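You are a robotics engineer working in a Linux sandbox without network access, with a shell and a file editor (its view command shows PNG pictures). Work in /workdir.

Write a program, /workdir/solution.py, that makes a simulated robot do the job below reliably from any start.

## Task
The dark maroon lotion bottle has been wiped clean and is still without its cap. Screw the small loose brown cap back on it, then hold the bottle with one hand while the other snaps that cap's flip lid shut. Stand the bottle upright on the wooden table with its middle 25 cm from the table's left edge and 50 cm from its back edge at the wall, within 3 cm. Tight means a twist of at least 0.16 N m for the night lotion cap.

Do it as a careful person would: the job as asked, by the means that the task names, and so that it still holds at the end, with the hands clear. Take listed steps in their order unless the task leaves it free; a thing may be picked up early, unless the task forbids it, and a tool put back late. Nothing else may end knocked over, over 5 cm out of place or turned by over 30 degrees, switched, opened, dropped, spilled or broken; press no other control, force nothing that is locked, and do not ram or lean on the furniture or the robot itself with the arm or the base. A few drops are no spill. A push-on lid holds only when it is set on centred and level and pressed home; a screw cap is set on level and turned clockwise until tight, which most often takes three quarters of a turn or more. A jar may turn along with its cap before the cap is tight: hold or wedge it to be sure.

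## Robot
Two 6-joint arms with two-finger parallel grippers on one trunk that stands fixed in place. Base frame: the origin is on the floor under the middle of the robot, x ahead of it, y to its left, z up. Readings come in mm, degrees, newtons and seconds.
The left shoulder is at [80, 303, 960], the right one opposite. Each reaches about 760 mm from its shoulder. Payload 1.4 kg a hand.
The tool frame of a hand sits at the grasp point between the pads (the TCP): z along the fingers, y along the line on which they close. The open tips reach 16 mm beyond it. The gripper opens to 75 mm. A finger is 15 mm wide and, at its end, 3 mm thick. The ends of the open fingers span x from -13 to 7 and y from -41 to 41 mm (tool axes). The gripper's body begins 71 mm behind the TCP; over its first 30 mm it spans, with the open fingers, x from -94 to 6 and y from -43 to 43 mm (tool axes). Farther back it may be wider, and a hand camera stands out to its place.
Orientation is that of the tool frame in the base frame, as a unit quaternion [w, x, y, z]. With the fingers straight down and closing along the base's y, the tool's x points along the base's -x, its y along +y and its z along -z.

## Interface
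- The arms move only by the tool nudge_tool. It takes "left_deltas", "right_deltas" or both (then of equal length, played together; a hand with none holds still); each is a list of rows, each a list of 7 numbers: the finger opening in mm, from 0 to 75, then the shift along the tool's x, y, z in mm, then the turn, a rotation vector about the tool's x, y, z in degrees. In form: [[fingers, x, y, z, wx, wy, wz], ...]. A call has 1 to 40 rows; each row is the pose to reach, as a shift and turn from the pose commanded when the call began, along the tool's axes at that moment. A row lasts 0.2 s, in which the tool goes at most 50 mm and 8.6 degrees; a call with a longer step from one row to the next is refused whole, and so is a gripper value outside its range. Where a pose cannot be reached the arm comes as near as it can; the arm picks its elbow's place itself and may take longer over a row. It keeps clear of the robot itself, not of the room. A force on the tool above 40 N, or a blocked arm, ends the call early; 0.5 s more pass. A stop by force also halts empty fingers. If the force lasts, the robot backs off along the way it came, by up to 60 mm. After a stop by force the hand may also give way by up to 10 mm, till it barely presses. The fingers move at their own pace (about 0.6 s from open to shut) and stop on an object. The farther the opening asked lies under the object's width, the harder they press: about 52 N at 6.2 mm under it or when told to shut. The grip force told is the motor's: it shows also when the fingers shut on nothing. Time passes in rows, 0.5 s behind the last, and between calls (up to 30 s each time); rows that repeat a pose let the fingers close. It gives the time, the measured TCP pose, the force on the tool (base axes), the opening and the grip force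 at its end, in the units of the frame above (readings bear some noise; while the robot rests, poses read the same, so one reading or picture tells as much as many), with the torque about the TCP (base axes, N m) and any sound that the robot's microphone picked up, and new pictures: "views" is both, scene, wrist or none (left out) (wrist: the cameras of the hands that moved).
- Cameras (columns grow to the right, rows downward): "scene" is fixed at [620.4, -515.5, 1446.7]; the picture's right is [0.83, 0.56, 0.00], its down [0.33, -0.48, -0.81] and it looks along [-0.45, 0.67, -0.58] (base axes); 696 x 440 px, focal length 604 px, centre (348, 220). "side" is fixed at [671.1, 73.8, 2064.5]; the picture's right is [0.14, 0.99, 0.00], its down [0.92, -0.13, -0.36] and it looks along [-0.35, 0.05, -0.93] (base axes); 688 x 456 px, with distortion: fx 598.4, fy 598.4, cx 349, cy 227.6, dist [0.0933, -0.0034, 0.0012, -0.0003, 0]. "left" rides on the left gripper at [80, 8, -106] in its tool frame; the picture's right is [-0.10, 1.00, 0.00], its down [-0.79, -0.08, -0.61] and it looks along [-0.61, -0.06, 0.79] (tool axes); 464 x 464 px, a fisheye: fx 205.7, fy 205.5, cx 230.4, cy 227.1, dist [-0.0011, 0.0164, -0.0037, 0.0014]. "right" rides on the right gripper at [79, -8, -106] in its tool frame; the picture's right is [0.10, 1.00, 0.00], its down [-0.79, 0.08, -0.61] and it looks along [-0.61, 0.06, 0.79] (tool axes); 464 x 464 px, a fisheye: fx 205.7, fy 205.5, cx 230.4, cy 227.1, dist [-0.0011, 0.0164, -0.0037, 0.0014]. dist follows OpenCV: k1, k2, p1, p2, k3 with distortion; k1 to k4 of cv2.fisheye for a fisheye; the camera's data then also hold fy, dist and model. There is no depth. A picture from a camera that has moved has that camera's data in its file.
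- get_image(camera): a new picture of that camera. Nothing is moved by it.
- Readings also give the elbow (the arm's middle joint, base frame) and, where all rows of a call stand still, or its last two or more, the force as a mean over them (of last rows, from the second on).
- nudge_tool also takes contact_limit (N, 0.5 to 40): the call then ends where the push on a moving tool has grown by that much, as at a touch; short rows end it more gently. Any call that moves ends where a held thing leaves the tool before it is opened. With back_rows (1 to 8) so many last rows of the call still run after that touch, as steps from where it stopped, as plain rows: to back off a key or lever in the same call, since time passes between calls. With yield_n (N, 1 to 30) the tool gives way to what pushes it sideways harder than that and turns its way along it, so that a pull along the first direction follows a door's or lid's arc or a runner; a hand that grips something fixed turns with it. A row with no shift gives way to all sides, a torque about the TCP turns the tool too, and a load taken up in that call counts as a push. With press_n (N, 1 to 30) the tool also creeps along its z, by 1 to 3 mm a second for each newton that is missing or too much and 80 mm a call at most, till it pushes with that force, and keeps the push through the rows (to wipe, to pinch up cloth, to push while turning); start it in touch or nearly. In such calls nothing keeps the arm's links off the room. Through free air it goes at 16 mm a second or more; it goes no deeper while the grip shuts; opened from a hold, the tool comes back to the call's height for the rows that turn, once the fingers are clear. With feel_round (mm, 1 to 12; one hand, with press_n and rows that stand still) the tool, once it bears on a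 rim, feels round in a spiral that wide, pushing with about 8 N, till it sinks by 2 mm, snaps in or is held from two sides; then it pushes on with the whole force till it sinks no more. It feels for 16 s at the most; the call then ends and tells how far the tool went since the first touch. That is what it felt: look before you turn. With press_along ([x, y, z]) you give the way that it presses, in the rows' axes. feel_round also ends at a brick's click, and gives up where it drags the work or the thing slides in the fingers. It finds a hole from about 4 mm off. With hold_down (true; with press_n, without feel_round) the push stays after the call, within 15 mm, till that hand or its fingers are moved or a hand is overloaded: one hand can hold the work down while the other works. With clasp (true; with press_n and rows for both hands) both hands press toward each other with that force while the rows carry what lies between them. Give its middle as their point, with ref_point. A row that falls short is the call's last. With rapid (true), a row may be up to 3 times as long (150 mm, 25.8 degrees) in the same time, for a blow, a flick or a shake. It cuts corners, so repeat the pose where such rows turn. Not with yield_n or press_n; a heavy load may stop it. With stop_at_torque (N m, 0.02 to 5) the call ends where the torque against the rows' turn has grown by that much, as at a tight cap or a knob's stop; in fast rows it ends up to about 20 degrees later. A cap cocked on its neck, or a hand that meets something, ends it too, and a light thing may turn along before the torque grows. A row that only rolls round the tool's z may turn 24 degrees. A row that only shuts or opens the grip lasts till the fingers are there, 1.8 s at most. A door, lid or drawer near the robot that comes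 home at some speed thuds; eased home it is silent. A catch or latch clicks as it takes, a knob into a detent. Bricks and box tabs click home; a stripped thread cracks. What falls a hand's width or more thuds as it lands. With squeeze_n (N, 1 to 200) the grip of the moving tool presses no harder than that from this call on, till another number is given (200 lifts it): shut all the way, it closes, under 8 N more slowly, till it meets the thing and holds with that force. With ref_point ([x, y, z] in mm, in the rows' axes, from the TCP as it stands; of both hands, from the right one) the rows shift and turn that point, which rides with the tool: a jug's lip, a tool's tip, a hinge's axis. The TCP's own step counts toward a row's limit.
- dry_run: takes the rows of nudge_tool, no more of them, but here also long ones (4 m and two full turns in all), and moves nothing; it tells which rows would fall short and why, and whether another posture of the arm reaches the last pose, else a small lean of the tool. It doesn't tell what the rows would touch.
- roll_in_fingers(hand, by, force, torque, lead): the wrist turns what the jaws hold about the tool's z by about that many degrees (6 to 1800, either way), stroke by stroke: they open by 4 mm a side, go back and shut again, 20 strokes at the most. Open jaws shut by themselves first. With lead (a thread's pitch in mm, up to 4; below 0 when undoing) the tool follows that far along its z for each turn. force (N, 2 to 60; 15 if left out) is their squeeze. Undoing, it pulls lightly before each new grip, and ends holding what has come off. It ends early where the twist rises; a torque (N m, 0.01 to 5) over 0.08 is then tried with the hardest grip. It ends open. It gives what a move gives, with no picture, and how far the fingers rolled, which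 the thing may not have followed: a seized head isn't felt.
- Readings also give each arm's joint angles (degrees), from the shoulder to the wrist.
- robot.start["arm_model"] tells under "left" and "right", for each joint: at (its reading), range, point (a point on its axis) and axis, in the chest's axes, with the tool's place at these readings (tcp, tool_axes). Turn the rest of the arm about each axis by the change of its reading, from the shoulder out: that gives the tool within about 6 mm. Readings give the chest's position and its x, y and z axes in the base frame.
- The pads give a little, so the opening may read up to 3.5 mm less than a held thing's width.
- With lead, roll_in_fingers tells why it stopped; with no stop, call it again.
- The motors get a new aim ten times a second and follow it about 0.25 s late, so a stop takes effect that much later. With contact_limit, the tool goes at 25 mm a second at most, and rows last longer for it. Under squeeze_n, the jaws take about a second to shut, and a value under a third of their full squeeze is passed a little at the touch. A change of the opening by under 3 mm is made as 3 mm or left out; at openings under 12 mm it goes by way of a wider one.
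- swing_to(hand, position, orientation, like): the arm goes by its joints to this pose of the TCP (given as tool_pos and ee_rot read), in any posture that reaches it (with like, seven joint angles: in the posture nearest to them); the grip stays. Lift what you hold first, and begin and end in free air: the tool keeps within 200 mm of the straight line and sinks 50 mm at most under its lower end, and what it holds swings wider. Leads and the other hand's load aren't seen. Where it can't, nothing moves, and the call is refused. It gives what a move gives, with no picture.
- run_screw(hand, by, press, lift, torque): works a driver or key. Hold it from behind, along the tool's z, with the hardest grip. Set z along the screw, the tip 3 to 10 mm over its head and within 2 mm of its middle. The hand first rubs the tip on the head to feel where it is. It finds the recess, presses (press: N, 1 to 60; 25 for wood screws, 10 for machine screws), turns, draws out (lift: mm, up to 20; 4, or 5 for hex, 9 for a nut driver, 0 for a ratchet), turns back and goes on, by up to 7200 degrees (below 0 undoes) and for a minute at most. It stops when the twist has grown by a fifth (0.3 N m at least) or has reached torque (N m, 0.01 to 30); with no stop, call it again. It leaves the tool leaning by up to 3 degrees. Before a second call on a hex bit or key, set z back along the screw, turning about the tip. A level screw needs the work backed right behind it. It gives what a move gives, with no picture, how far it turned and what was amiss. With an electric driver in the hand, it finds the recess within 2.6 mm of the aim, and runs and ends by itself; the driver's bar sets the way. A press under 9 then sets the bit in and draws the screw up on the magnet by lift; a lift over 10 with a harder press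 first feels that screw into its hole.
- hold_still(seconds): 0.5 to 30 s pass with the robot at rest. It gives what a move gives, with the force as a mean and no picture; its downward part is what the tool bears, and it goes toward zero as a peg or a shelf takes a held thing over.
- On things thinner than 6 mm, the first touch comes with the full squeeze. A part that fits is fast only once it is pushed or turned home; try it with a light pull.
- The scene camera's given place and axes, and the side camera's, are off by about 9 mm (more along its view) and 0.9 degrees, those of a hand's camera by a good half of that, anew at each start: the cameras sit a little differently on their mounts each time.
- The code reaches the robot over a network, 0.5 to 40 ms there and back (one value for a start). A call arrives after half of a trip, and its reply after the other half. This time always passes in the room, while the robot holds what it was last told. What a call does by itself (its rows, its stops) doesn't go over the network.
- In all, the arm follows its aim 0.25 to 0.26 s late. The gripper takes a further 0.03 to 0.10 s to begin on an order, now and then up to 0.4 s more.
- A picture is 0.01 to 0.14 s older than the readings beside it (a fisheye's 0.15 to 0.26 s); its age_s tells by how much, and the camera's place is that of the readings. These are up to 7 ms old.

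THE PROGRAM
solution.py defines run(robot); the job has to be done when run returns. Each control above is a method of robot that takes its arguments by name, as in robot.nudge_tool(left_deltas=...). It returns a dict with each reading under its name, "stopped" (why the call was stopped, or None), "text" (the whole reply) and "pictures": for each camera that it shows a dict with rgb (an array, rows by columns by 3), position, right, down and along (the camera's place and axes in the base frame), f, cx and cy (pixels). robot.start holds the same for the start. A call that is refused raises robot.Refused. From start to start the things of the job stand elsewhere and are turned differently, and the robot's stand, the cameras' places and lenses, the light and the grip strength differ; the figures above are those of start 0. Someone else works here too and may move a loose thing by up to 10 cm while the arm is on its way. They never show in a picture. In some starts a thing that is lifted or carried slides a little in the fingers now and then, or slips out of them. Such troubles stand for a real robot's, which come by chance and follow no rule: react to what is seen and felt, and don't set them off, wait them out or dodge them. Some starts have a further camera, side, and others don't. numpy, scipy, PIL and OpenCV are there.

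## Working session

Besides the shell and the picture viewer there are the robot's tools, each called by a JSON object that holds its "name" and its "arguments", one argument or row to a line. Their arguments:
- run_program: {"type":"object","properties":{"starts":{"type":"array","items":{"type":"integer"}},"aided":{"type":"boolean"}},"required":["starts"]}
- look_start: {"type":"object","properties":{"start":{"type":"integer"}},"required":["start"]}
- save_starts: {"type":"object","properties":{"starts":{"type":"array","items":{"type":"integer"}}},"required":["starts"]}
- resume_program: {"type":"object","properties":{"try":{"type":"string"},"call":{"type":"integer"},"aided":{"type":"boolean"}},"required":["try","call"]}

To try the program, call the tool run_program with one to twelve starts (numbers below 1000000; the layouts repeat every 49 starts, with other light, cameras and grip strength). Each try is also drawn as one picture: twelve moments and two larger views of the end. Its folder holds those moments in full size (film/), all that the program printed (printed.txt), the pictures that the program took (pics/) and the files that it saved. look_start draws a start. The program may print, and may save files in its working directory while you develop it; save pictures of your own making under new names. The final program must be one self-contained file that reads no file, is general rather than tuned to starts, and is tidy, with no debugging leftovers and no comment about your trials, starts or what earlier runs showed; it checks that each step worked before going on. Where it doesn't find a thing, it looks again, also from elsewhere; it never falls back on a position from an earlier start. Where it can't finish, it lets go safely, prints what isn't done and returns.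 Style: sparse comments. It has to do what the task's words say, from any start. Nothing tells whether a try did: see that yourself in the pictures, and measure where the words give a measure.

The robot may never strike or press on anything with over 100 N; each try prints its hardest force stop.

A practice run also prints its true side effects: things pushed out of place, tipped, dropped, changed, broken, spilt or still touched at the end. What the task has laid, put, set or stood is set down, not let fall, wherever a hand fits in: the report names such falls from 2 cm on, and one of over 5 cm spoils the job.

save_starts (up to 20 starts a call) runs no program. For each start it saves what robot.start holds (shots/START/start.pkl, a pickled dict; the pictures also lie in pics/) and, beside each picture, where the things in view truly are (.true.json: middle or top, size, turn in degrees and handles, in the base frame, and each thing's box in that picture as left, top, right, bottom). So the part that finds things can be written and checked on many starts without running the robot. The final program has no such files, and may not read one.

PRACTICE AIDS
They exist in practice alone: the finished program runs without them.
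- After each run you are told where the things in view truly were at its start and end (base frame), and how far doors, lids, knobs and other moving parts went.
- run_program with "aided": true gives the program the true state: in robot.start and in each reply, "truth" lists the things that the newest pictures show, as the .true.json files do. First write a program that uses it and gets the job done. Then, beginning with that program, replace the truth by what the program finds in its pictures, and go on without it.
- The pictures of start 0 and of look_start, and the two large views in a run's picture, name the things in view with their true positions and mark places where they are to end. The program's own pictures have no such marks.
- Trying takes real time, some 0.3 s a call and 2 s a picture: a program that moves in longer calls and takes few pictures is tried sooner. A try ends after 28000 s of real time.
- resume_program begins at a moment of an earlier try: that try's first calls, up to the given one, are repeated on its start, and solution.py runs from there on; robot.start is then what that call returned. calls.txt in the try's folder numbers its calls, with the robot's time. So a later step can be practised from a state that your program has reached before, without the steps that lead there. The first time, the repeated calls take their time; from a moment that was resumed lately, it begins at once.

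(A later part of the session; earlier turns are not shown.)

```bash
cd /workdir && cat src/m_job.py src/z_run.py
```

```text
# ---------------------------------------------------------------- the job

SEAT_AZIMUTH, LAST_AZIMUTH = 55, -125
SUNK, RISING, TIGHT = -3.5, .14, .45
REGRIP_RISE, ABOVE_LID = 5.5, 46
LID_ANGLES = LID_OPEN, 10, 40, 70, 125, 150
LID_SWEEP = [(55, 36), (0, 35), (-6, 27)]


class Job(Hands):
    """The right hand holds the bottle from the side, and the left works on it from above."""

    def __init__(self, robot):
        super().__init__(robot)
        self.work = self.holder = None
        self.cap_on, self.turn, self.twists, self.friction = False, 0, [], .06

    def choose_work_place(self):
        """The bottle's pose that leaves both arms most room, and the space that the holding arm takes there."""
        def room_to_move(pose):
            aims = [(self.left, upright(pose[:3, 3] + 170 * UP, azimuth) @ SCREW_GRASP.pose) for azimuth in (-55, -15)]
            aims += [(self.right, pose @ upright(height * UP, turn) @ HOLD_GRASPS[0].pose)
                     for height in (HOLD_GRASPS[0].hover, 0) for turn in (-3, 3)]
            postures = [arm.solve(aim) for arm, aim in aims]
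            if any(q is None for q in postures):
                return -np.inf
            body = self.right.balls(postures[-1], 75)
            margins = [arm.slack(q) for (arm, _), q in zip(aims, postures)]
            margins += [(self.room.gaps(body[:, :3]) - body[:, 3]).min() - 10, self.room.margin(pose[:3, 3]) - 40]
            return -np.exp(-np.array(margins) / 4).sum()

        self.work = max((upright((x, y, TABLE), yaw) for x in range(375, 420, 10) for y in range(40, 101, 10)
                         for yaw in range(-24, -15, 2)), key=room_to_move)
        hold = self.right.solve(self.work @ HOLD_GRASPS[0].pose)
        if hold is None:
            raise Failure('there is no place where both hands can work')
        self.holder = np.vstack([self.right.bulk(hold, 45), BOTTLE.balls(self.work)])

    def way_to_neck(self, start, held):
        """Poses of the left hand from the cap's place up to beside the neck."""
        beside = upright(self.work[:3, 3] + (NECK_TOP + 25) * UP + 100 * heading(60), SEAT_AZIMUTH)
        turn = wrap(SEAT_AZIMUTH - azimuth_of(start[:3, 0]) - 90) + 90
        halfway = upright((start[:3, 3] + beside[:3, 3]) / 2, SEAT_AZIMUTH - turn / 2)
        return [pose @ held for pose in (raised(start, 15), raised(start, 60), raised(halfway, 50), beside)]

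    def handy(self, pose):
        """Whether the left hand can take the cap from here while the right holds the bottle."""
        way = through(self.way_to_neck(pose, SCREW_GRASP.pose), 30, 12)
        return (np.linalg.norm(pose[:3, 3] - self.work[:3, 3]) > 110
                and self.planner.can_stand(self.left, SCREW_GRASP, pose, self.holder)
                and self.planner.free(CAP.balls(pose) + (0, 0, 0, 10), self.holder)
                and self.planner.path(self.left, way, 35, self.holder))

    def spots(self, thing, points, turns, cost):
        """Places on bare wood, clear of the other thing."""
        others = [other.place for other in self.things if other is not thing and other.pose is not None]
        points = [point for point in np.insert(np.array(points, float), 2, TABLE, axis=1)
                  if self.room.margin(point) > 45 and all(np.linalg.norm(point - other) > 95 for other in others)]
        return [Place(upright(point, thing.yaw + turn), cost + 3 * k + abs(turn) / 10)
                for k, point in enumerate(points) for turn in turns]

    def move_either(self, thing, grasps, places):
        return self.planner.leniently(self.move, thing, [self.left, self.right], grasps, places)

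    def nearer(self, thing):
        """Places from which both hands can take the thing, for when it cannot go to its end at once."""
        points = [(400, 0), (400, 70), (400, -70), (340, 0), (470, 30), (470, -60), (470, 140), (330, 110), (340, -110)]
        turn = wrap(-thing.yaw, thing.symmetry)
        places = self.spots(thing, points, [0, turn / 2, turn], 100)
        return [Place(pose, cost + abs(wrap(azimuth_of(pose[:3, 0]), thing.symmetry)) / 4) for pose, cost in places]

    def ready_cap(self):
        for _ in range(4):
            if self.handy(self.cap.pose):
                return
            self.withdraw(self.right)
            points = [(450, 230), (430, 260), (470, 200), (470, 260), (400, 280), (490, 170), (440, 300), (400, 240)]
            places = self.spots(self.cap, points, wrap(np.arange(-90, 61, 30) - self.cap.yaw), 0)
            places = [place for place in places if self.handy(place.pose)] + self.nearer(self.cap)
            if not (self.move_either(self.cap, CAP_GRASPS, places) or self.move_bottle_off()):
                break
        raise Failure('the cap cannot be taken where it stands')

    def move_bottle_off(self):
        if np.linalg.norm(self.bottle.place - self.cap.place) > 190:
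            return False
        points = [self.bottle.place[:2] + 110 * heading(azimuth)[:2] for azimuth in range(0, 360, 45)]
        points.sort(key=lambda point: np.linalg.norm(point - (430, -30)) - np.linalg.norm(point - self.cap.place[:2]))
        return self.move_either(self.bottle, BOTTLE_GRASPS, self.spots(self.bottle, points, (0, 30, -30), 0))

    def holding(self):
        """Whether the right hand has the bottle standing at the work place, at the height that the left one clears."""
        return (self.holds(self.right) and any(self.loads[self.right].grasp is grasp for grasp in HOLD_GRASPS)
                and np.linalg.norm(self.bottle.place - self.work[:3, 3]) < 15
                and abs(self.right.pose()[2, 3] - TABLE - HOLD_GRASPS[0].pose[2, 3]) < 5)

    def hold_bottle(self):
        ends = [Place(self.work @ upright((0, 0, 0), turn), 0) for turn in (0, 180)]
        for _ in range(6):
            if self.holding():
                return
            if self.right in self.loads:
                self.let_go(self.right)
            step = difference(self.bottle.pose, self.work)
            grasp, others = HOLD_GRASPS[int(abs(step[5]) > 90)], self.planner.surroundings(self.right, self.bottle)
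            if (np.linalg.norm(step[:2]) < 10 and abs(wrap(step[5], 180)) < 5
                    and self.planner.leniently(self.planner.can_stand, self.right, grasp, self.bottle.pose, others)):
                self.take(self.right, self.bottle, grasp)
            elif not self.move(self.bottle, [self.right], HOLD_GRASPS, ends, keep=True):
                self.park(self.right)
                if not self.move_either(self.bottle, BOTTLE_GRASPS + NECK_GRASPS, ends + self.nearer(self.bottle)):
                    break
        raise Failure('the bottle cannot be taken where it stands')

    def cap_pose(self):
        return self.left.pose() @ inverse(self.loads[self.left].held)

    def over_neck(self, height, azimuth=SEAT_AZIMUTH):
        """The left hand's pose that has the cap level, with its foot this far above the neck's rim."""
        return upright(self.bottle.place + (NECK_TOP + height) * UP, azimuth) @ self.loads[self.left].held

    def cap_height(self):
        return self.cap_pose()[2, 3] - self.bottle.place[2] - NECK_TOP

    def sight_neck(self):
        """Find the bottle as the left hand sees it past the cap."""
        view = self.look(self.left)
        view.hide(CAP.at(self.cap_pose()))
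        pose, score = self.bottle.match([view], self.bottle.pose, [3, 3, .3, .2, .2, 1.5])
        if score < .8:
            raise Failure('the neck of the bottle is not in sight')
        self.bottle.pose = upright(carry(pose, NECK_TOP * UP) - NECK_TOP * UP, azimuth_of(pose[:3, 0]))

    def centre_cap(self):
        """Bring the cap just above the neck; returns the aim that has it there."""
        left = self.left
        self.inspect(left)
        self.rig.line(left, self.over_neck(24), pace=20)
        self.sight_neck()
        self.inspect(left)
        aim = self.over_neck(4)
        for tries_left in range(4, -1, -1):
            self.rig.line(left, aim, pace=6)
            self.sight_neck()
            miss = difference(self.over_neck(4), left.pose())
            if np.linalg.norm(miss[:2]) < .8 or not tries_left:
                return aim
            aim = displaced(aim, miss)
            self.rig.line(left, raised(aim, 12), pace=12)

    def seat_cap(self):
        """Set the cap on the neck and start it on the thread."""
        left = self.left
        self.take(left, self.cap, SCREW_GRASP)
        self.rig.line(left, *self.way_to_neck(self.cap.pose, self.loads[left].held), pace=20)
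        self.look(left)
        for _ in range(3):
            self.rig.line(left, raised(self.centre_cap(), -16), pace=3)
            self.turn, self.twists = 0, []
            jammed = self.stroke(12, SEAT_AZIMUTH - 50)
            self.inspect(left)
            if self.cap_height() < SUNK and not jammed:
                self.friction = np.median(self.twists)
                self.things.remove(self.cap)
                self.cap_on, self.bottle.solid, self.bottle.colour = True, CAPPED_BOTTLE, maroon_or_brown
                return
            self.rig.line(left, self.over_neck(self.cap_height() - 2), pace=10)
            self.rig.line(left, self.over_neck(24), pace=6)
        raise Failure('the cap does not go on the neck')

    def twist(self):
        """The torque against the turning, beyond the wrist's friction."""
        return abs(self.left.torque[2]) - self.friction

    def stroke(self, press, end=LAST_AZIMUTH):
        """Turn the hand clockwise to this azimuth; returns the angle at which the cap held against it, if it did."""
        start = azimuth_of(self.cap_pose()[:3, 0])
        span = wrap(azimuth_of(self.left.pose()[:3, 1]) - 90 - end - 90) + 90
        angle, strain, depth = 0, 0, self.cap_height()
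        while angle < span:
            step = 2 if self.twist() > RISING or angle < 4 else 6
            angle, self.turn = angle + step, self.turn + step
            q = self.left.solve(self.over_neck(depth - press, start - angle), -3)
            if q is None:
                break
            self.rig.follow(self.left, [q])
            self.twists.append(abs(self.left.torque[2]))
            strain += step * (self.twist() > .7 * TIGHT)
            if self.twist() > TIGHT or strain > 8:
                return angle
        return None

    def release_cap(self):
        left = self.left
        self.cap.pose = upright([*self.bottle.place[:2], TABLE + CAP_SEAT + 1], azimuth_of(self.cap_pose()[:3, 0]))
        del self.loads[left]
        self.rig.jaws(left, 60)
        self.rig.line(left, raised(left.pose(), ABOVE_LID + 3), pace=12)

    def sight_cap(self):
        """Find the cap on the neck, with its lid at whatever angle it has."""
        view, cap, found = self.look(self.left), self.cap, []
        view.free = view.unmasked
        pose, score = cap.match([view], cap.pose, [2, 2, 0, 0, 0, 2.5])
        if score < 1:
            for cap.solid in map(cap_solid, LID_ANGLES):
                for turn in 0, -15, 15:
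                    pose, score = cap.match([view], turned(cap.pose, cap.place, turn * UP), [6, 6, 0, 0, 0, 5])
                    found.append((score * cap.covered([view], pose), score, pose, cap.solid))
            _, score, pose, cap.solid = max(found, key=lambda item: item[0])
        if score < .8:
            raise Failure('the cap is not seen on the neck')
        cap.pose = pose

    def above_cap(self):
        """Bring the left hand over the cap, with its fingers either side of the lid; returns that grasp."""
        left = self.left
        grasp = cap_grasp(180 * (abs(wrap(self.cap.yaw - SEAT_AZIMUTH + 70)) > 90), 90)
        grasp = grasp._replace(pose=raised(grasp.pose, REGRIP_RISE))
        above = raised(self.cap.pose @ grasp.pose, ABOVE_LID)
        if np.linalg.norm(left.pose()[:3, 3] - above[:3, 3]) > 20:
            self.go(left, above, 60, checked=False)
        else:
            now, wanted = [wrap(azimuth_of(pose[:3, 1]) - 55) for pose in (left.pose(), above)]
            angles = np.linspace(now - wanted, 0, 2 + int(abs(now - wanted) / 7))
            self.rig.line(left, *[turned(above, self.cap.place, angle * UP) for angle in angles[1:]])
        self.sight_cap()
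        if np.abs(difference(self.cap.pose @ grasp.pose, above)[3:]).max() > 20:
            raise Failure('the cap has turned')
        return grasp

    def regrip(self):
        left = self.left
        grasp = self.above_cap()
        self.come_down(left, self.cap.pose @ grasp.pose, 0, 8)
        self.sight_cap()
        if abs(self.rig.jaws(left, 0) - CAP_WIDTH) > 2:
            raise Failure('the fingers did not close well on the cap')
        self.loads[left] = Load(self.cap, grasp.pose, grasp, None)
        self.bottle.pose = upright([*self.cap.place[:2], self.bottle.place[2]], self.bottle.yaw)

    def screw_cap(self):
        if not self.cap_on:
            self.ready_cap()
        self.hold_bottle()
        if not self.cap_on:
            self.seat_cap()
        for _ in range(7):
            if self.left not in self.loads:
                self.regrip()
            fresh = self.loads[self.left].origin is None
            held_at = self.stroke(1 if fresh and self.turn < 500 else 8)
            self.release_cap()
            if fresh and held_at and held_at < 20:
                return
        raise Failure('the cap does not come tight')

    def shut_lid(self):
        """Tip the lid over with the shut fingers, and press on it till it clicks."""
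        left = self.left
        self.hold_bottle()
        toward = self.above_cap().pose[0, 0] < 0
        hinge = self.cap.pose[:3, 0]

        def tip(radius, height):
            return hand_pose(self.cap.place + (radius + 1.5 * (1 if toward else -1)) * hinge + (height + 16) * UP,
                             self.cap.yaw + (0 if toward else 180), 90)

        self.rig.line(left, tip(*LID_SWEEP[0]), pace=10)
        self.rig.jaws(left, 0)
        clicks = self.rig.clicks
        self.rig.line(left, *[tip(*point) for point in LID_SWEEP], pace=5)
        for height in range(15, -12, -5):
            if self.rig.clicks > clicks:
                break
            self.rig.line(left, tip(LID_SWEEP[-1][0], height), pace=5)
        self.rig.line(left, tip(LID_SWEEP[-1][0], 45), pace=10)
        if not self.rig.clicks:
            raise Failure('the lid did not snap shut')

    def carry_to_goal(self):
        self.park(self.left)
        for allowed in 8, 10, 12, 15, 15:
            if self.right in self.loads:
                self.let_go(self.right)
                self.park(self.right)
            if np.linalg.norm(self.bottle.place - self.goal) < allowed:
                return
            ends = [Place(upright(self.goal, self.bottle.yaw + turn), abs(turn) / 5) for turn in range(-120, 121, 15)]
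            if not self.move_either(self.bottle, BOTTLE_GRASPS, ends + self.nearer(self.bottle)):
                break
        raise Failure('the bottle cannot be brought to its place')

    def put_cap_back(self):
        left = self.left
        _, held, _, origin = self.loads[left]
        self.rig.line(left, self.over_neck(24), pace=6)
        self.rig.line(left, *self.way_to_neck(origin, held)[::-1], pace=20)

    def clear_hands(self, keep_hold):
        left = self.left
        with suppress(Failure):
            if self.holds(left) and self.loads[left].thing is self.cap:
                if self.cap_on:
                    self.release_cap()
                elif np.linalg.norm(self.cap_pose()[:2, 3] - self.bottle.place[:2]) < 60:
                    self.put_cap_back()
        for arm in left, self.right:
            if not (arm is self.right and keep_hold and self.holding()):
                with suppress(Failure):
                    self.withdraw(arm)

    def recover(self):
        """Get back to a known state: the hands out of the way, and each thing found."""
        self.clear_hands(keep_hold=True)
        for thing in self.things if self.planner else []:
            if thing.pose is None:
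                try:
                    self.find(thing)
                except Failure:
                    self.withdraw(self.right)
                    self.find(thing)

    def attempt(self, step):
        for tries in range(6):
            try:
                if tries:
                    self.recover()
                step()
                return True
            except Failure as trouble:
                print('Trouble:', trouble)
        return False


def run(robot):
    job = Job(robot)
    steps = [(job.survey, 'finding the bottle, its cap and the edges of the table'),
             (job.choose_work_place, 'finding a place to work'),
             (job.screw_cap, 'screwing the cap on'),
             (job.shut_lid, 'snapping the lid shut'),
             (job.carry_to_goal, 'standing the bottle in its place')]
    while steps and job.attempt(steps[0][0]):
        steps.pop(0)
    job.clear_hands(keep_hold=False)
    print('Not done: ' + '; '.join(name for _, name in steps) if steps else 'Done.')
```

```bash
cd /workdir && cat src/k_plan.py src/l_hands.py
```

```text
# ---------------------------------------------------------------- planning

Grasp = namedtuple('Grasp', 'pose cost width opening hover')
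Place = namedtuple('Place', 'pose cost')
CAP_WIDTH, NECK_WIDTH, BOTTLE_THIN, BOTTLE_WIDE = 29.4, 20, 34.5, 55
LIFT = 20


def cap_grasp(azimuth, pitch, camera_up=False):
    pose = hand_pose((0, 0, 0), azimuth, pitch, camera_up) @ frame((0, 0, -9))
    pose = raised(pose, 3.5 - carry(pose, gripper_parts(0)[0])[:, 2].min())
    cost = .3 * (90 - pitch + abs(wrap(azimuth, 180))) + 5 * camera_up + 5 * (abs(azimuth) > 90)
    return Grasp(pose, cost, CAP_WIDTH, 50, 70)


def cap_grasps():
    """Those in which the fingers miss the open lid."""
    fingers = [spatial.ConvexHull(part).equations for part in gripper_parts(31)[:4]]
    lid = np.vstack(CAP.parts[2:])
    grasps = [cap_grasp(azimuth, pitch, camera_up) for azimuth in range(-165, 181, 15)
              for pitch, camera_up in ((90, False), (80, False), (70, False), (60, False), (52, False),
                                       (75, True), (62, True), (53, True))]

    def gap(grasp):
        return min((carry(inverse(grasp.pose), lid) @ faces[:, :3].T + faces[:, 3]).max(1).min() for faces in fingers)

    return [grasp for grasp in grasps if gap(grasp) > .5]


CAP_GRASPS, SCREW_GRASP = cap_grasps(), cap_grasp(0, 90)
BOTTLE_GRASPS = [Grasp(hand_pose((0, 0, 96), azimuth, pitch, camera_up), abs(pitch - 70) / 8 + 25 * wide,
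                       BOTTLE_WIDE if wide else BOTTLE_THIN, 75, 85)
                 for azimuth, wide in ((0, False), (180, False), (90, True), (-90, True))
                 for pitch in (90, 75, 60, 45, 32, 20) for camera_up in (False, True)[:1 + (pitch > 30)]]
NECK_GRASPS = [Grasp(hand_pose((0, 0, 132), azimuth, pitch) @ frame((0, 0, -7)), 45, NECK_WIDTH, 60, 50)
               for azimuth in range(0, 360, 20) for pitch in (45, 12)]
HOLD_GRASPS = [Grasp(hand_pose(76 * UP - 4 * heading(azimuth), azimuth, 21, True), 0, BOTTLE_THIN, 75, 100)
               for azimuth in (0, 180)]


class Planner:
    """Finds grasps and ways that the arms can reach and that touch nothing."""

    def __init__(self, rig, room, things):
        self.rig, self.room, self.things = rig, room, things
        self.caution = 1

    def leniently(self, plan, *arguments):
        """With the usual margins if that works, else with smaller ones."""
        try:
            for self.caution in 1, 0, -.4:
                found = plan(*arguments)
                if found:
                    return found
            return None
        finally:
            self.caution = 1

    def surroundings(self, arm, handled=None):
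        other = self.rig.other(arm)
        things = [thing for thing in self.things if thing is not handled and thing.pose is not None]
        return np.vstack([other.bulk(other.q, other.grip), *[thing.solid.balls(thing.pose) for thing in things]])

    def free(self, body, others):
        centres, radii = body[:, :3], body[:, 3]
        near = others[(np.abs(others[:, :3] - centres.mean(0)) < np.ptp(centres, axis=0) + 100).all(1)]
        gap = (spatial.distance.cdist(centres, near[:, :3]) - radii[:, None] - near[:, 3]).min(initial=99)
        return min(gap, (self.room.gaps(centres) - radii).min()) > 6 + 10 * self.caution

    def posture(self, arm, tool, opening, others):
        """Joint angles for this pose of the hand, if it is within reach and free."""
        rough = arm.joints(tool)
        q = None if rough is None or arm.slack(rough) < -7 else arm.solve(tool, 1 + 3 * self.caution)
        return q if q is not None and self.free(arm.balls(q, opening), others) else None

    def path(self, arm, tools, opening, others):
        path = []
        for tool in tools:
            q = self.posture(arm, tool, opening, others)
            if q is None or path and np.abs(q - path[-1]).max() > 25:
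                return None
            path.append(q)
        return path

    def can_stand(self, arm, grasp, pose, others):
        """Whether the hand can come down on a thing at this pose, or rise from it."""
        return all(self.posture(arm, raised(pose @ grasp.pose, share * grasp.hover), grasp.opening, others) is not None
                   for share in (0, 1, .5))

    def route(self, arm, goal, others):
        """A free way through the air to these joint angles."""
        for height in (TRAVEL_HEIGHT, TRAVEL_HEIGHT + 70):
            path = self.rig.route(arm, goal, height)
            if all(self.free(arm.balls(q, 55), others) for q in path[1:-1]):
                return path
        return None

    def way(self, arm, thing, held, start, end, others):
        """Joint angles that carry the thing low over the table; held is the hand's pose in the thing's frame."""
        shift, yaw = end[:3, 3] - start[:3, 3], azimuth_of(start[:3, 0])
        turn = wrap(azimuth_of(end[:3, 0]) - yaw)
        aside = np.cross(UP, shift) / (np.linalg.norm(shift) + 1)
        for turn in [turn] + [turn - 360 * np.sign(turn)] * int(abs(turn) > 130):
            for lift, bow in ((LIFT, 0), (LIFT, 60), (LIFT, -60), (70, 0), (LIFT, 130), (LIFT, -130), (155, 0)):
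                count = int(max((np.linalg.norm(shift) + 2 * abs(bow)) / 20, abs(turn) / 6)) + 1
                poses = [raised(start, height) for height in np.arange(lift - 20, 0, -20)[::-1]]
                poses += [upright(start[:3, 3] + share * shift + lift * UP + aside * bow * np.sin(share * np.pi),
                                  yaw + share * turn) for share in np.arange(count + 1) / count]
                poses += [raised(end, height) for height in np.arange(lift - 25, 14, -25)]
                if not all(self.free(thing.solid.balls(pose), others) for pose in poses[1:]):
                    continue
                path = self.path(arm, [pose @ held for pose in poses], 35, others)
                if path:
                    return path
        return None

    def choose(self, thing, arms, grasps, places):
        """The cheapest (arm, grasp, end pose) that works."""
        others = {arm: self.surroundings(arm, thing) for arm in arms}
        takes = [(arm, grasp) for arm in arms for grasp in grasps
                 if self.can_stand(arm, grasp, thing.pose, others[arm])]
        options = [(grasp.cost + place.cost, k, place.pose) for k, (_, grasp) in enumerate(takes) for place in places]
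        reachable, blocked = {}, np.zeros(len(takes))
        for _, k, end in sorted(options, key=lambda option: option[0]):
            arm, grasp = takes[k]
            if blocked[k] > 3 or not self.can_stand(arm, grasp, end, others[arm]):
                continue
            if k not in reachable:
                hover = arm.solve(raised(thing.pose @ grasp.pose, grasp.hover), -3)
                reachable[k] = self.route(arm, hover, others[arm]) is not None
            if reachable[k] and self.way(arm, thing, grasp.pose, thing.pose, end, others[arm]):
                return arm, grasp, end
            blocked[k] += 1
        return None


# ---------------------------------------------------------------- looking for things, taking and placing them

PARK = {'left': hand_pose((280, 400, 975), 0, 90), 'right': hand_pose((280, -400, 975), 0, 90)}
LOOKOUTS = {hand: [hand_pose((300, side * 140, 955), -side * 80, 90), hand_pose((400, side * 90, 945), side * 40, 85),
                   hand_pose((560, side * 160, 985), 8 - side * 8, 45)] for hand, side in zip(HANDS, (1, -1))}
NEARBY = [5, 5, 0, 0, 0, 6]
# How far a load may have sunk in the fingers, and the spread of its pose about that.
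SLIDES = [(0, (.4, .3, .4, .2, .3, .5)), (0, (2, .5, 2, .7, 1.5, 1.5)), (8, (4, .5, 4, .7, 1.5, 1.5)),
          (16, (4, .5, 4, 1, 2, 2)), (24, (5, .5, 5, 2, 5, 2))]
Load = namedtuple('Load', 'thing held grasp origin')


class Hands:
    """Finds, takes, carries and sets down the bottle and the cap."""

    def __init__(self, robot):
        self.rig = Rig(robot)
        self.left, self.right = self.rig.left, self.rig.right
        self.eyes = Eyes(self.rig)
        self.bottle = Thing('bottle', BOTTLE, maroon, 180, .4)
        self.cap = Thing('cap', CAP, brown, 360, .3)
        self.things, self.loads, self.rounds = [self.bottle, self.cap], {}, 0
        self.planner = self.room = self.goal = self.region = None

    def lookouts(self, arm):
        """Pictures from above the table; each round takes them from somewhat different places."""
        turn = (0, 20, -20)[self.rounds % 3]
        for pose in LOOKOUTS[arm.name]:
            try:
                self.go(arm, turned(shifted(pose, (-abs(turn), turn, 0)), pose[:3, 3], turn * UP), 75)
            except Failure:
                continue
            yield self.look(arm)

    def survey(self):
        """Look over the table from all sides, map its grain, and find the things and the goal."""
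        views = []
        for arm in self.left, self.right:
            self.park(arm)
            views.append(self.look(arm))
        views += [self.eyes.take(name) for name in self.eyes.fixed]
        for arm in self.left, self.right:
            views += self.lookouts(arm)
            self.park(arm)
        self.rounds += 1
        self.eyes.make_map(views)
        self.region = ndimage.binary_dilation(self.eyes.coarse.weight > 0, iterations=12)
        for thing in self.things:
            if not self.spot(thing, self.eyes.keys):
                self.find(thing)
        self.goal = find_goal(self.eyes.keys, self.eyes.fine)
        self.room = Room(self.eyes.keys, self.things)
        self.planner = Planner(self.rig, self.room, self.things)

    def look(self, arm):
        self.rig.settle()
        return self.eyes.look(arm) if self.eyes.keys else self.eyes.take(arm.name)

    def go(self, arm, pose, opening=None, checked=True, wary=False):
        """Through the air, above all that stands on the table; if wary, with a look before coming down."""
        q, path = arm.solve(pose, -3), None
        if q is None:
            raise Failure('the %s hand cannot reach its aim' % arm.name)
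        if self.planner:
            path = self.planner.leniently(self.planner.route, arm, q, self.planner.surroundings(arm))
            if path is None and checked:
                raise Failure('the %s hand has no free way' % arm.name)
        path = path or self.rig.route(arm, q, TRAVEL_HEIGHT + 70 * bool(self.planner))
        if wary and len(path) > 1:
            self.rig.follow(arm, path[:-1], opening=opening)
            self.glance(arm)
            path = path[-1:]
        self.rig.follow(arm, path, opening=opening)
        if self.rig.astray(arm):
            with suppress(Failure):
                self.rig.swing(arm, q)

    def rise(self, arm):
        """Straight up toward the travelling height, as far as the arm reaches."""
        for height in np.arange(TRAVEL_HEIGHT - arm.lowest(arm.q), 5, -15):
            if arm.solve(raised(arm.pose(), height)) is not None:
                return self.rig.line(arm, raised(arm.pose(), height), pace=15)

    def park(self, arm):
        if np.abs(difference(arm.pose(), PARK[arm.name])).max() > 40:
            self.go(arm, PARK[arm.name], 75, checked=False)

    def track(self, thing, views):
        """Whether these views show the thing about where it was."""
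        pose, score = (None, 0) if thing.pose is None else thing.match(views, thing.pose, NEARBY)
        if score > .9:
            thing.pose = pose
        return score > .9

    def spot(self, thing, views):
        """Whether these views show the thing anywhere on the table."""
        others = [part for other in self.things if other is not thing and other.pose is not None
                  for part in other.solid.at(other.pose)]
        pose, score = thing.search([view.without(others) for view in views], self.region)
        if score >= 1:
            thing.pose = pose
        return score >= 1

    def find(self, thing):
        """Look for the thing with every camera that is free."""
        views, thing.pose = self.eyes.overviews(), None
        self.rounds += 1
        for arm in self.left, self.right:
            if arm not in self.loads:
                for view in self.lookouts(arm):
                    views.append(view)
                    if self.spot(thing, views):
                        return self.park(arm)
                self.park(arm)
        raise Failure('the %s was not found standing on the table' % thing.name)

    def recheck(self, arm, thing):
        """See that the thing is still where the hand is going."""
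        view, before = self.look(arm), thing.pose
        if not (self.track(thing, [view]) or self.spot(thing, [view] + self.eyes.overviews())):
            thing.pose = None
            raise Failure('the %s is no longer in sight' % thing.name)
        turn = wrap(thing.yaw - azimuth_of(before[:3, 0]), thing.symmetry)
        thing.pose = upright(thing.place, azimuth_of(before[:3, 0]) + turn)
        if np.linalg.norm(thing.place - before[:3, 3]) > 20 or abs(turn) > 15:
            raise Failure('the %s has moved' % thing.name)

    def glance(self, arm):
        """Notice if a thing that no hand holds now stands elsewhere."""
        views = [self.look(arm)] + self.eyes.overviews()
        for thing in self.things:
            before = thing.pose
            if any(load.thing is thing for load in self.loads.values()) or not thing.showing(views, before):
                continue
            if not self.track(thing, views):
                self.spot(thing, views)
            if np.linalg.norm(thing.place - before[:3, 3]) > 20:
                raise Failure('the %s has moved' % thing.name)
            thing.pose = before

    def come_down(self, arm, target, height, pace, **options):
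        """Sideways first, then straight down to this height over the target."""
        above = raised(target, max(arm.pose()[2, 3] - target[2, 3], height))
        aside = np.abs(difference(above, arm.pose())).max() > 3
        self.rig.line(arm, *[above] * int(aside), raised(target, height), pace=pace, **options)

    def take(self, arm, thing, grasp):
        self.go(arm, raised(thing.pose @ grasp.pose, grasp.hover), grasp.opening, wary=True)
        self.recheck(arm, thing)
        self.close_in(arm, thing, grasp)

    def close_in(self, arm, thing, grasp):
        for height, pace in (grasp.hover * .4, 15), (0, 8):
            self.come_down(arm, thing.pose @ grasp.pose, height, pace)
            self.recheck(arm, thing)
        aim = thing.pose @ grasp.pose
        for _ in range(2):
            miss = difference(thing.pose @ grasp.pose, arm.pose())
            if np.abs(miss / (2.5, 2.5, 2.5, 2, 2, 3)).max() < 1:
                break
            aim = displaced(aim, miss)
            self.rig.line(arm, raised(aim, 14), aim, pace=7)
            self.recheck(arm, thing)
        width = self.rig.jaws(arm, 0)
        if abs(width / grasp.width - 1) > .1:
            raise Failure('the fingers did not close well on the %s' % thing.name)
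        lying = inverse(arm.pose()) @ thing.pose
        middle = carry(lying, (0, 0, grasp.pose[2, 3]))
        self.loads[arm] = Load(thing, inverse(shifted(lying, (0, -middle[1], 0))), grasp, thing.pose)
        self.inspect(arm, [(0, (1.5, .7, 1, .5, .7, 3))])

    def holds(self, arm):
        return arm in self.loads and arm.grip > self.loads[arm].grasp.width - 7

    def inspect(self, arm, slides=SLIDES):
        """See how the load lies in the fingers; returns the hand's pose in the load's frame."""
        thing, held = self.loads[arm][:2]
        self.rig.settle()
        if not self.holds(arm):
            raise Failure('the %s has slipped out' % thing.name)
        view, best = self.eyes.take(arm.name), -1
        view.pose, view.free = arm.mount, view.unmasked
        for drop, spread in slides:
            lying = inverse(raised(held, drop))
            slide, quality, _ = fit([view], thing.solid.placed(lying), np.eye(4), np.array(spread, float))
            merit = quality * thing.covered([view], slide @ lying) ** 2
            if quality > thing.least and merit > 1.1 * best:
                self.loads[arm], best = self.loads[arm]._replace(held=inverse(slide @ lying)), merit
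        thing.pose = arm.pose() @ inverse(self.loads[arm].held)
        return self.loads[arm].held

    def bring(self, arm, end):
        """Carry the load low over the table and stand it at this pose, still held."""
        thing, held = self.loads[arm][:2]
        start, others = upright([*thing.place[:2], TABLE], thing.yaw), self.planner.surroundings(arm, thing)
        path = self.planner.leniently(self.planner.way, arm, thing, held, start, end, others)
        if path is None:
            raise Failure('there is no way for the %s' % thing.name)
        self.rig.line(arm, raised(arm.pose(), 12), pace=6, laden=thing is self.bottle)
        self.rig.follow(arm, path, laden=thing is self.bottle)
        self.look(arm)
        self.inspect(arm)
        self.set_down(arm, end)

    def set_down(self, arm, end):
        thing, held = self.loads[arm][:2]
        self.come_down(arm, end @ held, 5, 10, laden=thing is self.bottle)
        self.rig.line(arm, raised(end @ held, -2), pace=4)
        thing.pose = upright([*(arm.pose() @ inverse(held))[:2, 3], TABLE], azimuth_of(end[:3, 0]))

    def let_go(self, arm):
        """Open the fingers and rise straight up."""
        thing, _, grasp, _ = self.loads.pop(arm)
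        self.rig.jaws(arm, grasp.opening)
        self.rig.line(arm, raised(arm.pose(), grasp.hover), pace=15)
        self.recheck(arm, thing)

    def move(self, thing, arms, grasps, places, keep=False):
        """Take the thing to the best of the places; tells whether there was a way."""
        plan = self.planner.choose(thing, arms, grasps, places)
        if plan:
            arm, grasp, end = plan
            self.take(arm, thing, grasp)
            self.bring(arm, end)
            if not keep:
                self.let_go(arm)
                self.park(arm)
        return plan is not None

    def withdraw(self, arm):
        """Stand down what the hand still holds, open it and take it out of the way."""
        if self.holds(arm):
            thing, held = self.loads[arm][:2]
            below = arm.pose() @ inverse(held)
            for end in (upright([*below[:2, 3], TABLE], azimuth_of(below[:3, 0])),
                        raised(below, TABLE - carry(below, thing.solid.corners)[:, 2].min())):
                with suppress(Failure):
                    self.set_down(arm, end)
                    break
        elif arm in self.loads:
            self.loads[arm].thing.pose = None
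        opening = self.loads.pop(arm).grasp.opening if arm in self.loads else max(arm.grip + 20, 55)
        with suppress(Failure):
            if arm.grip < 70:
                self.rig.jaws(arm, min(opening, 75))
            self.rise(arm)
        self.park(arm)
```

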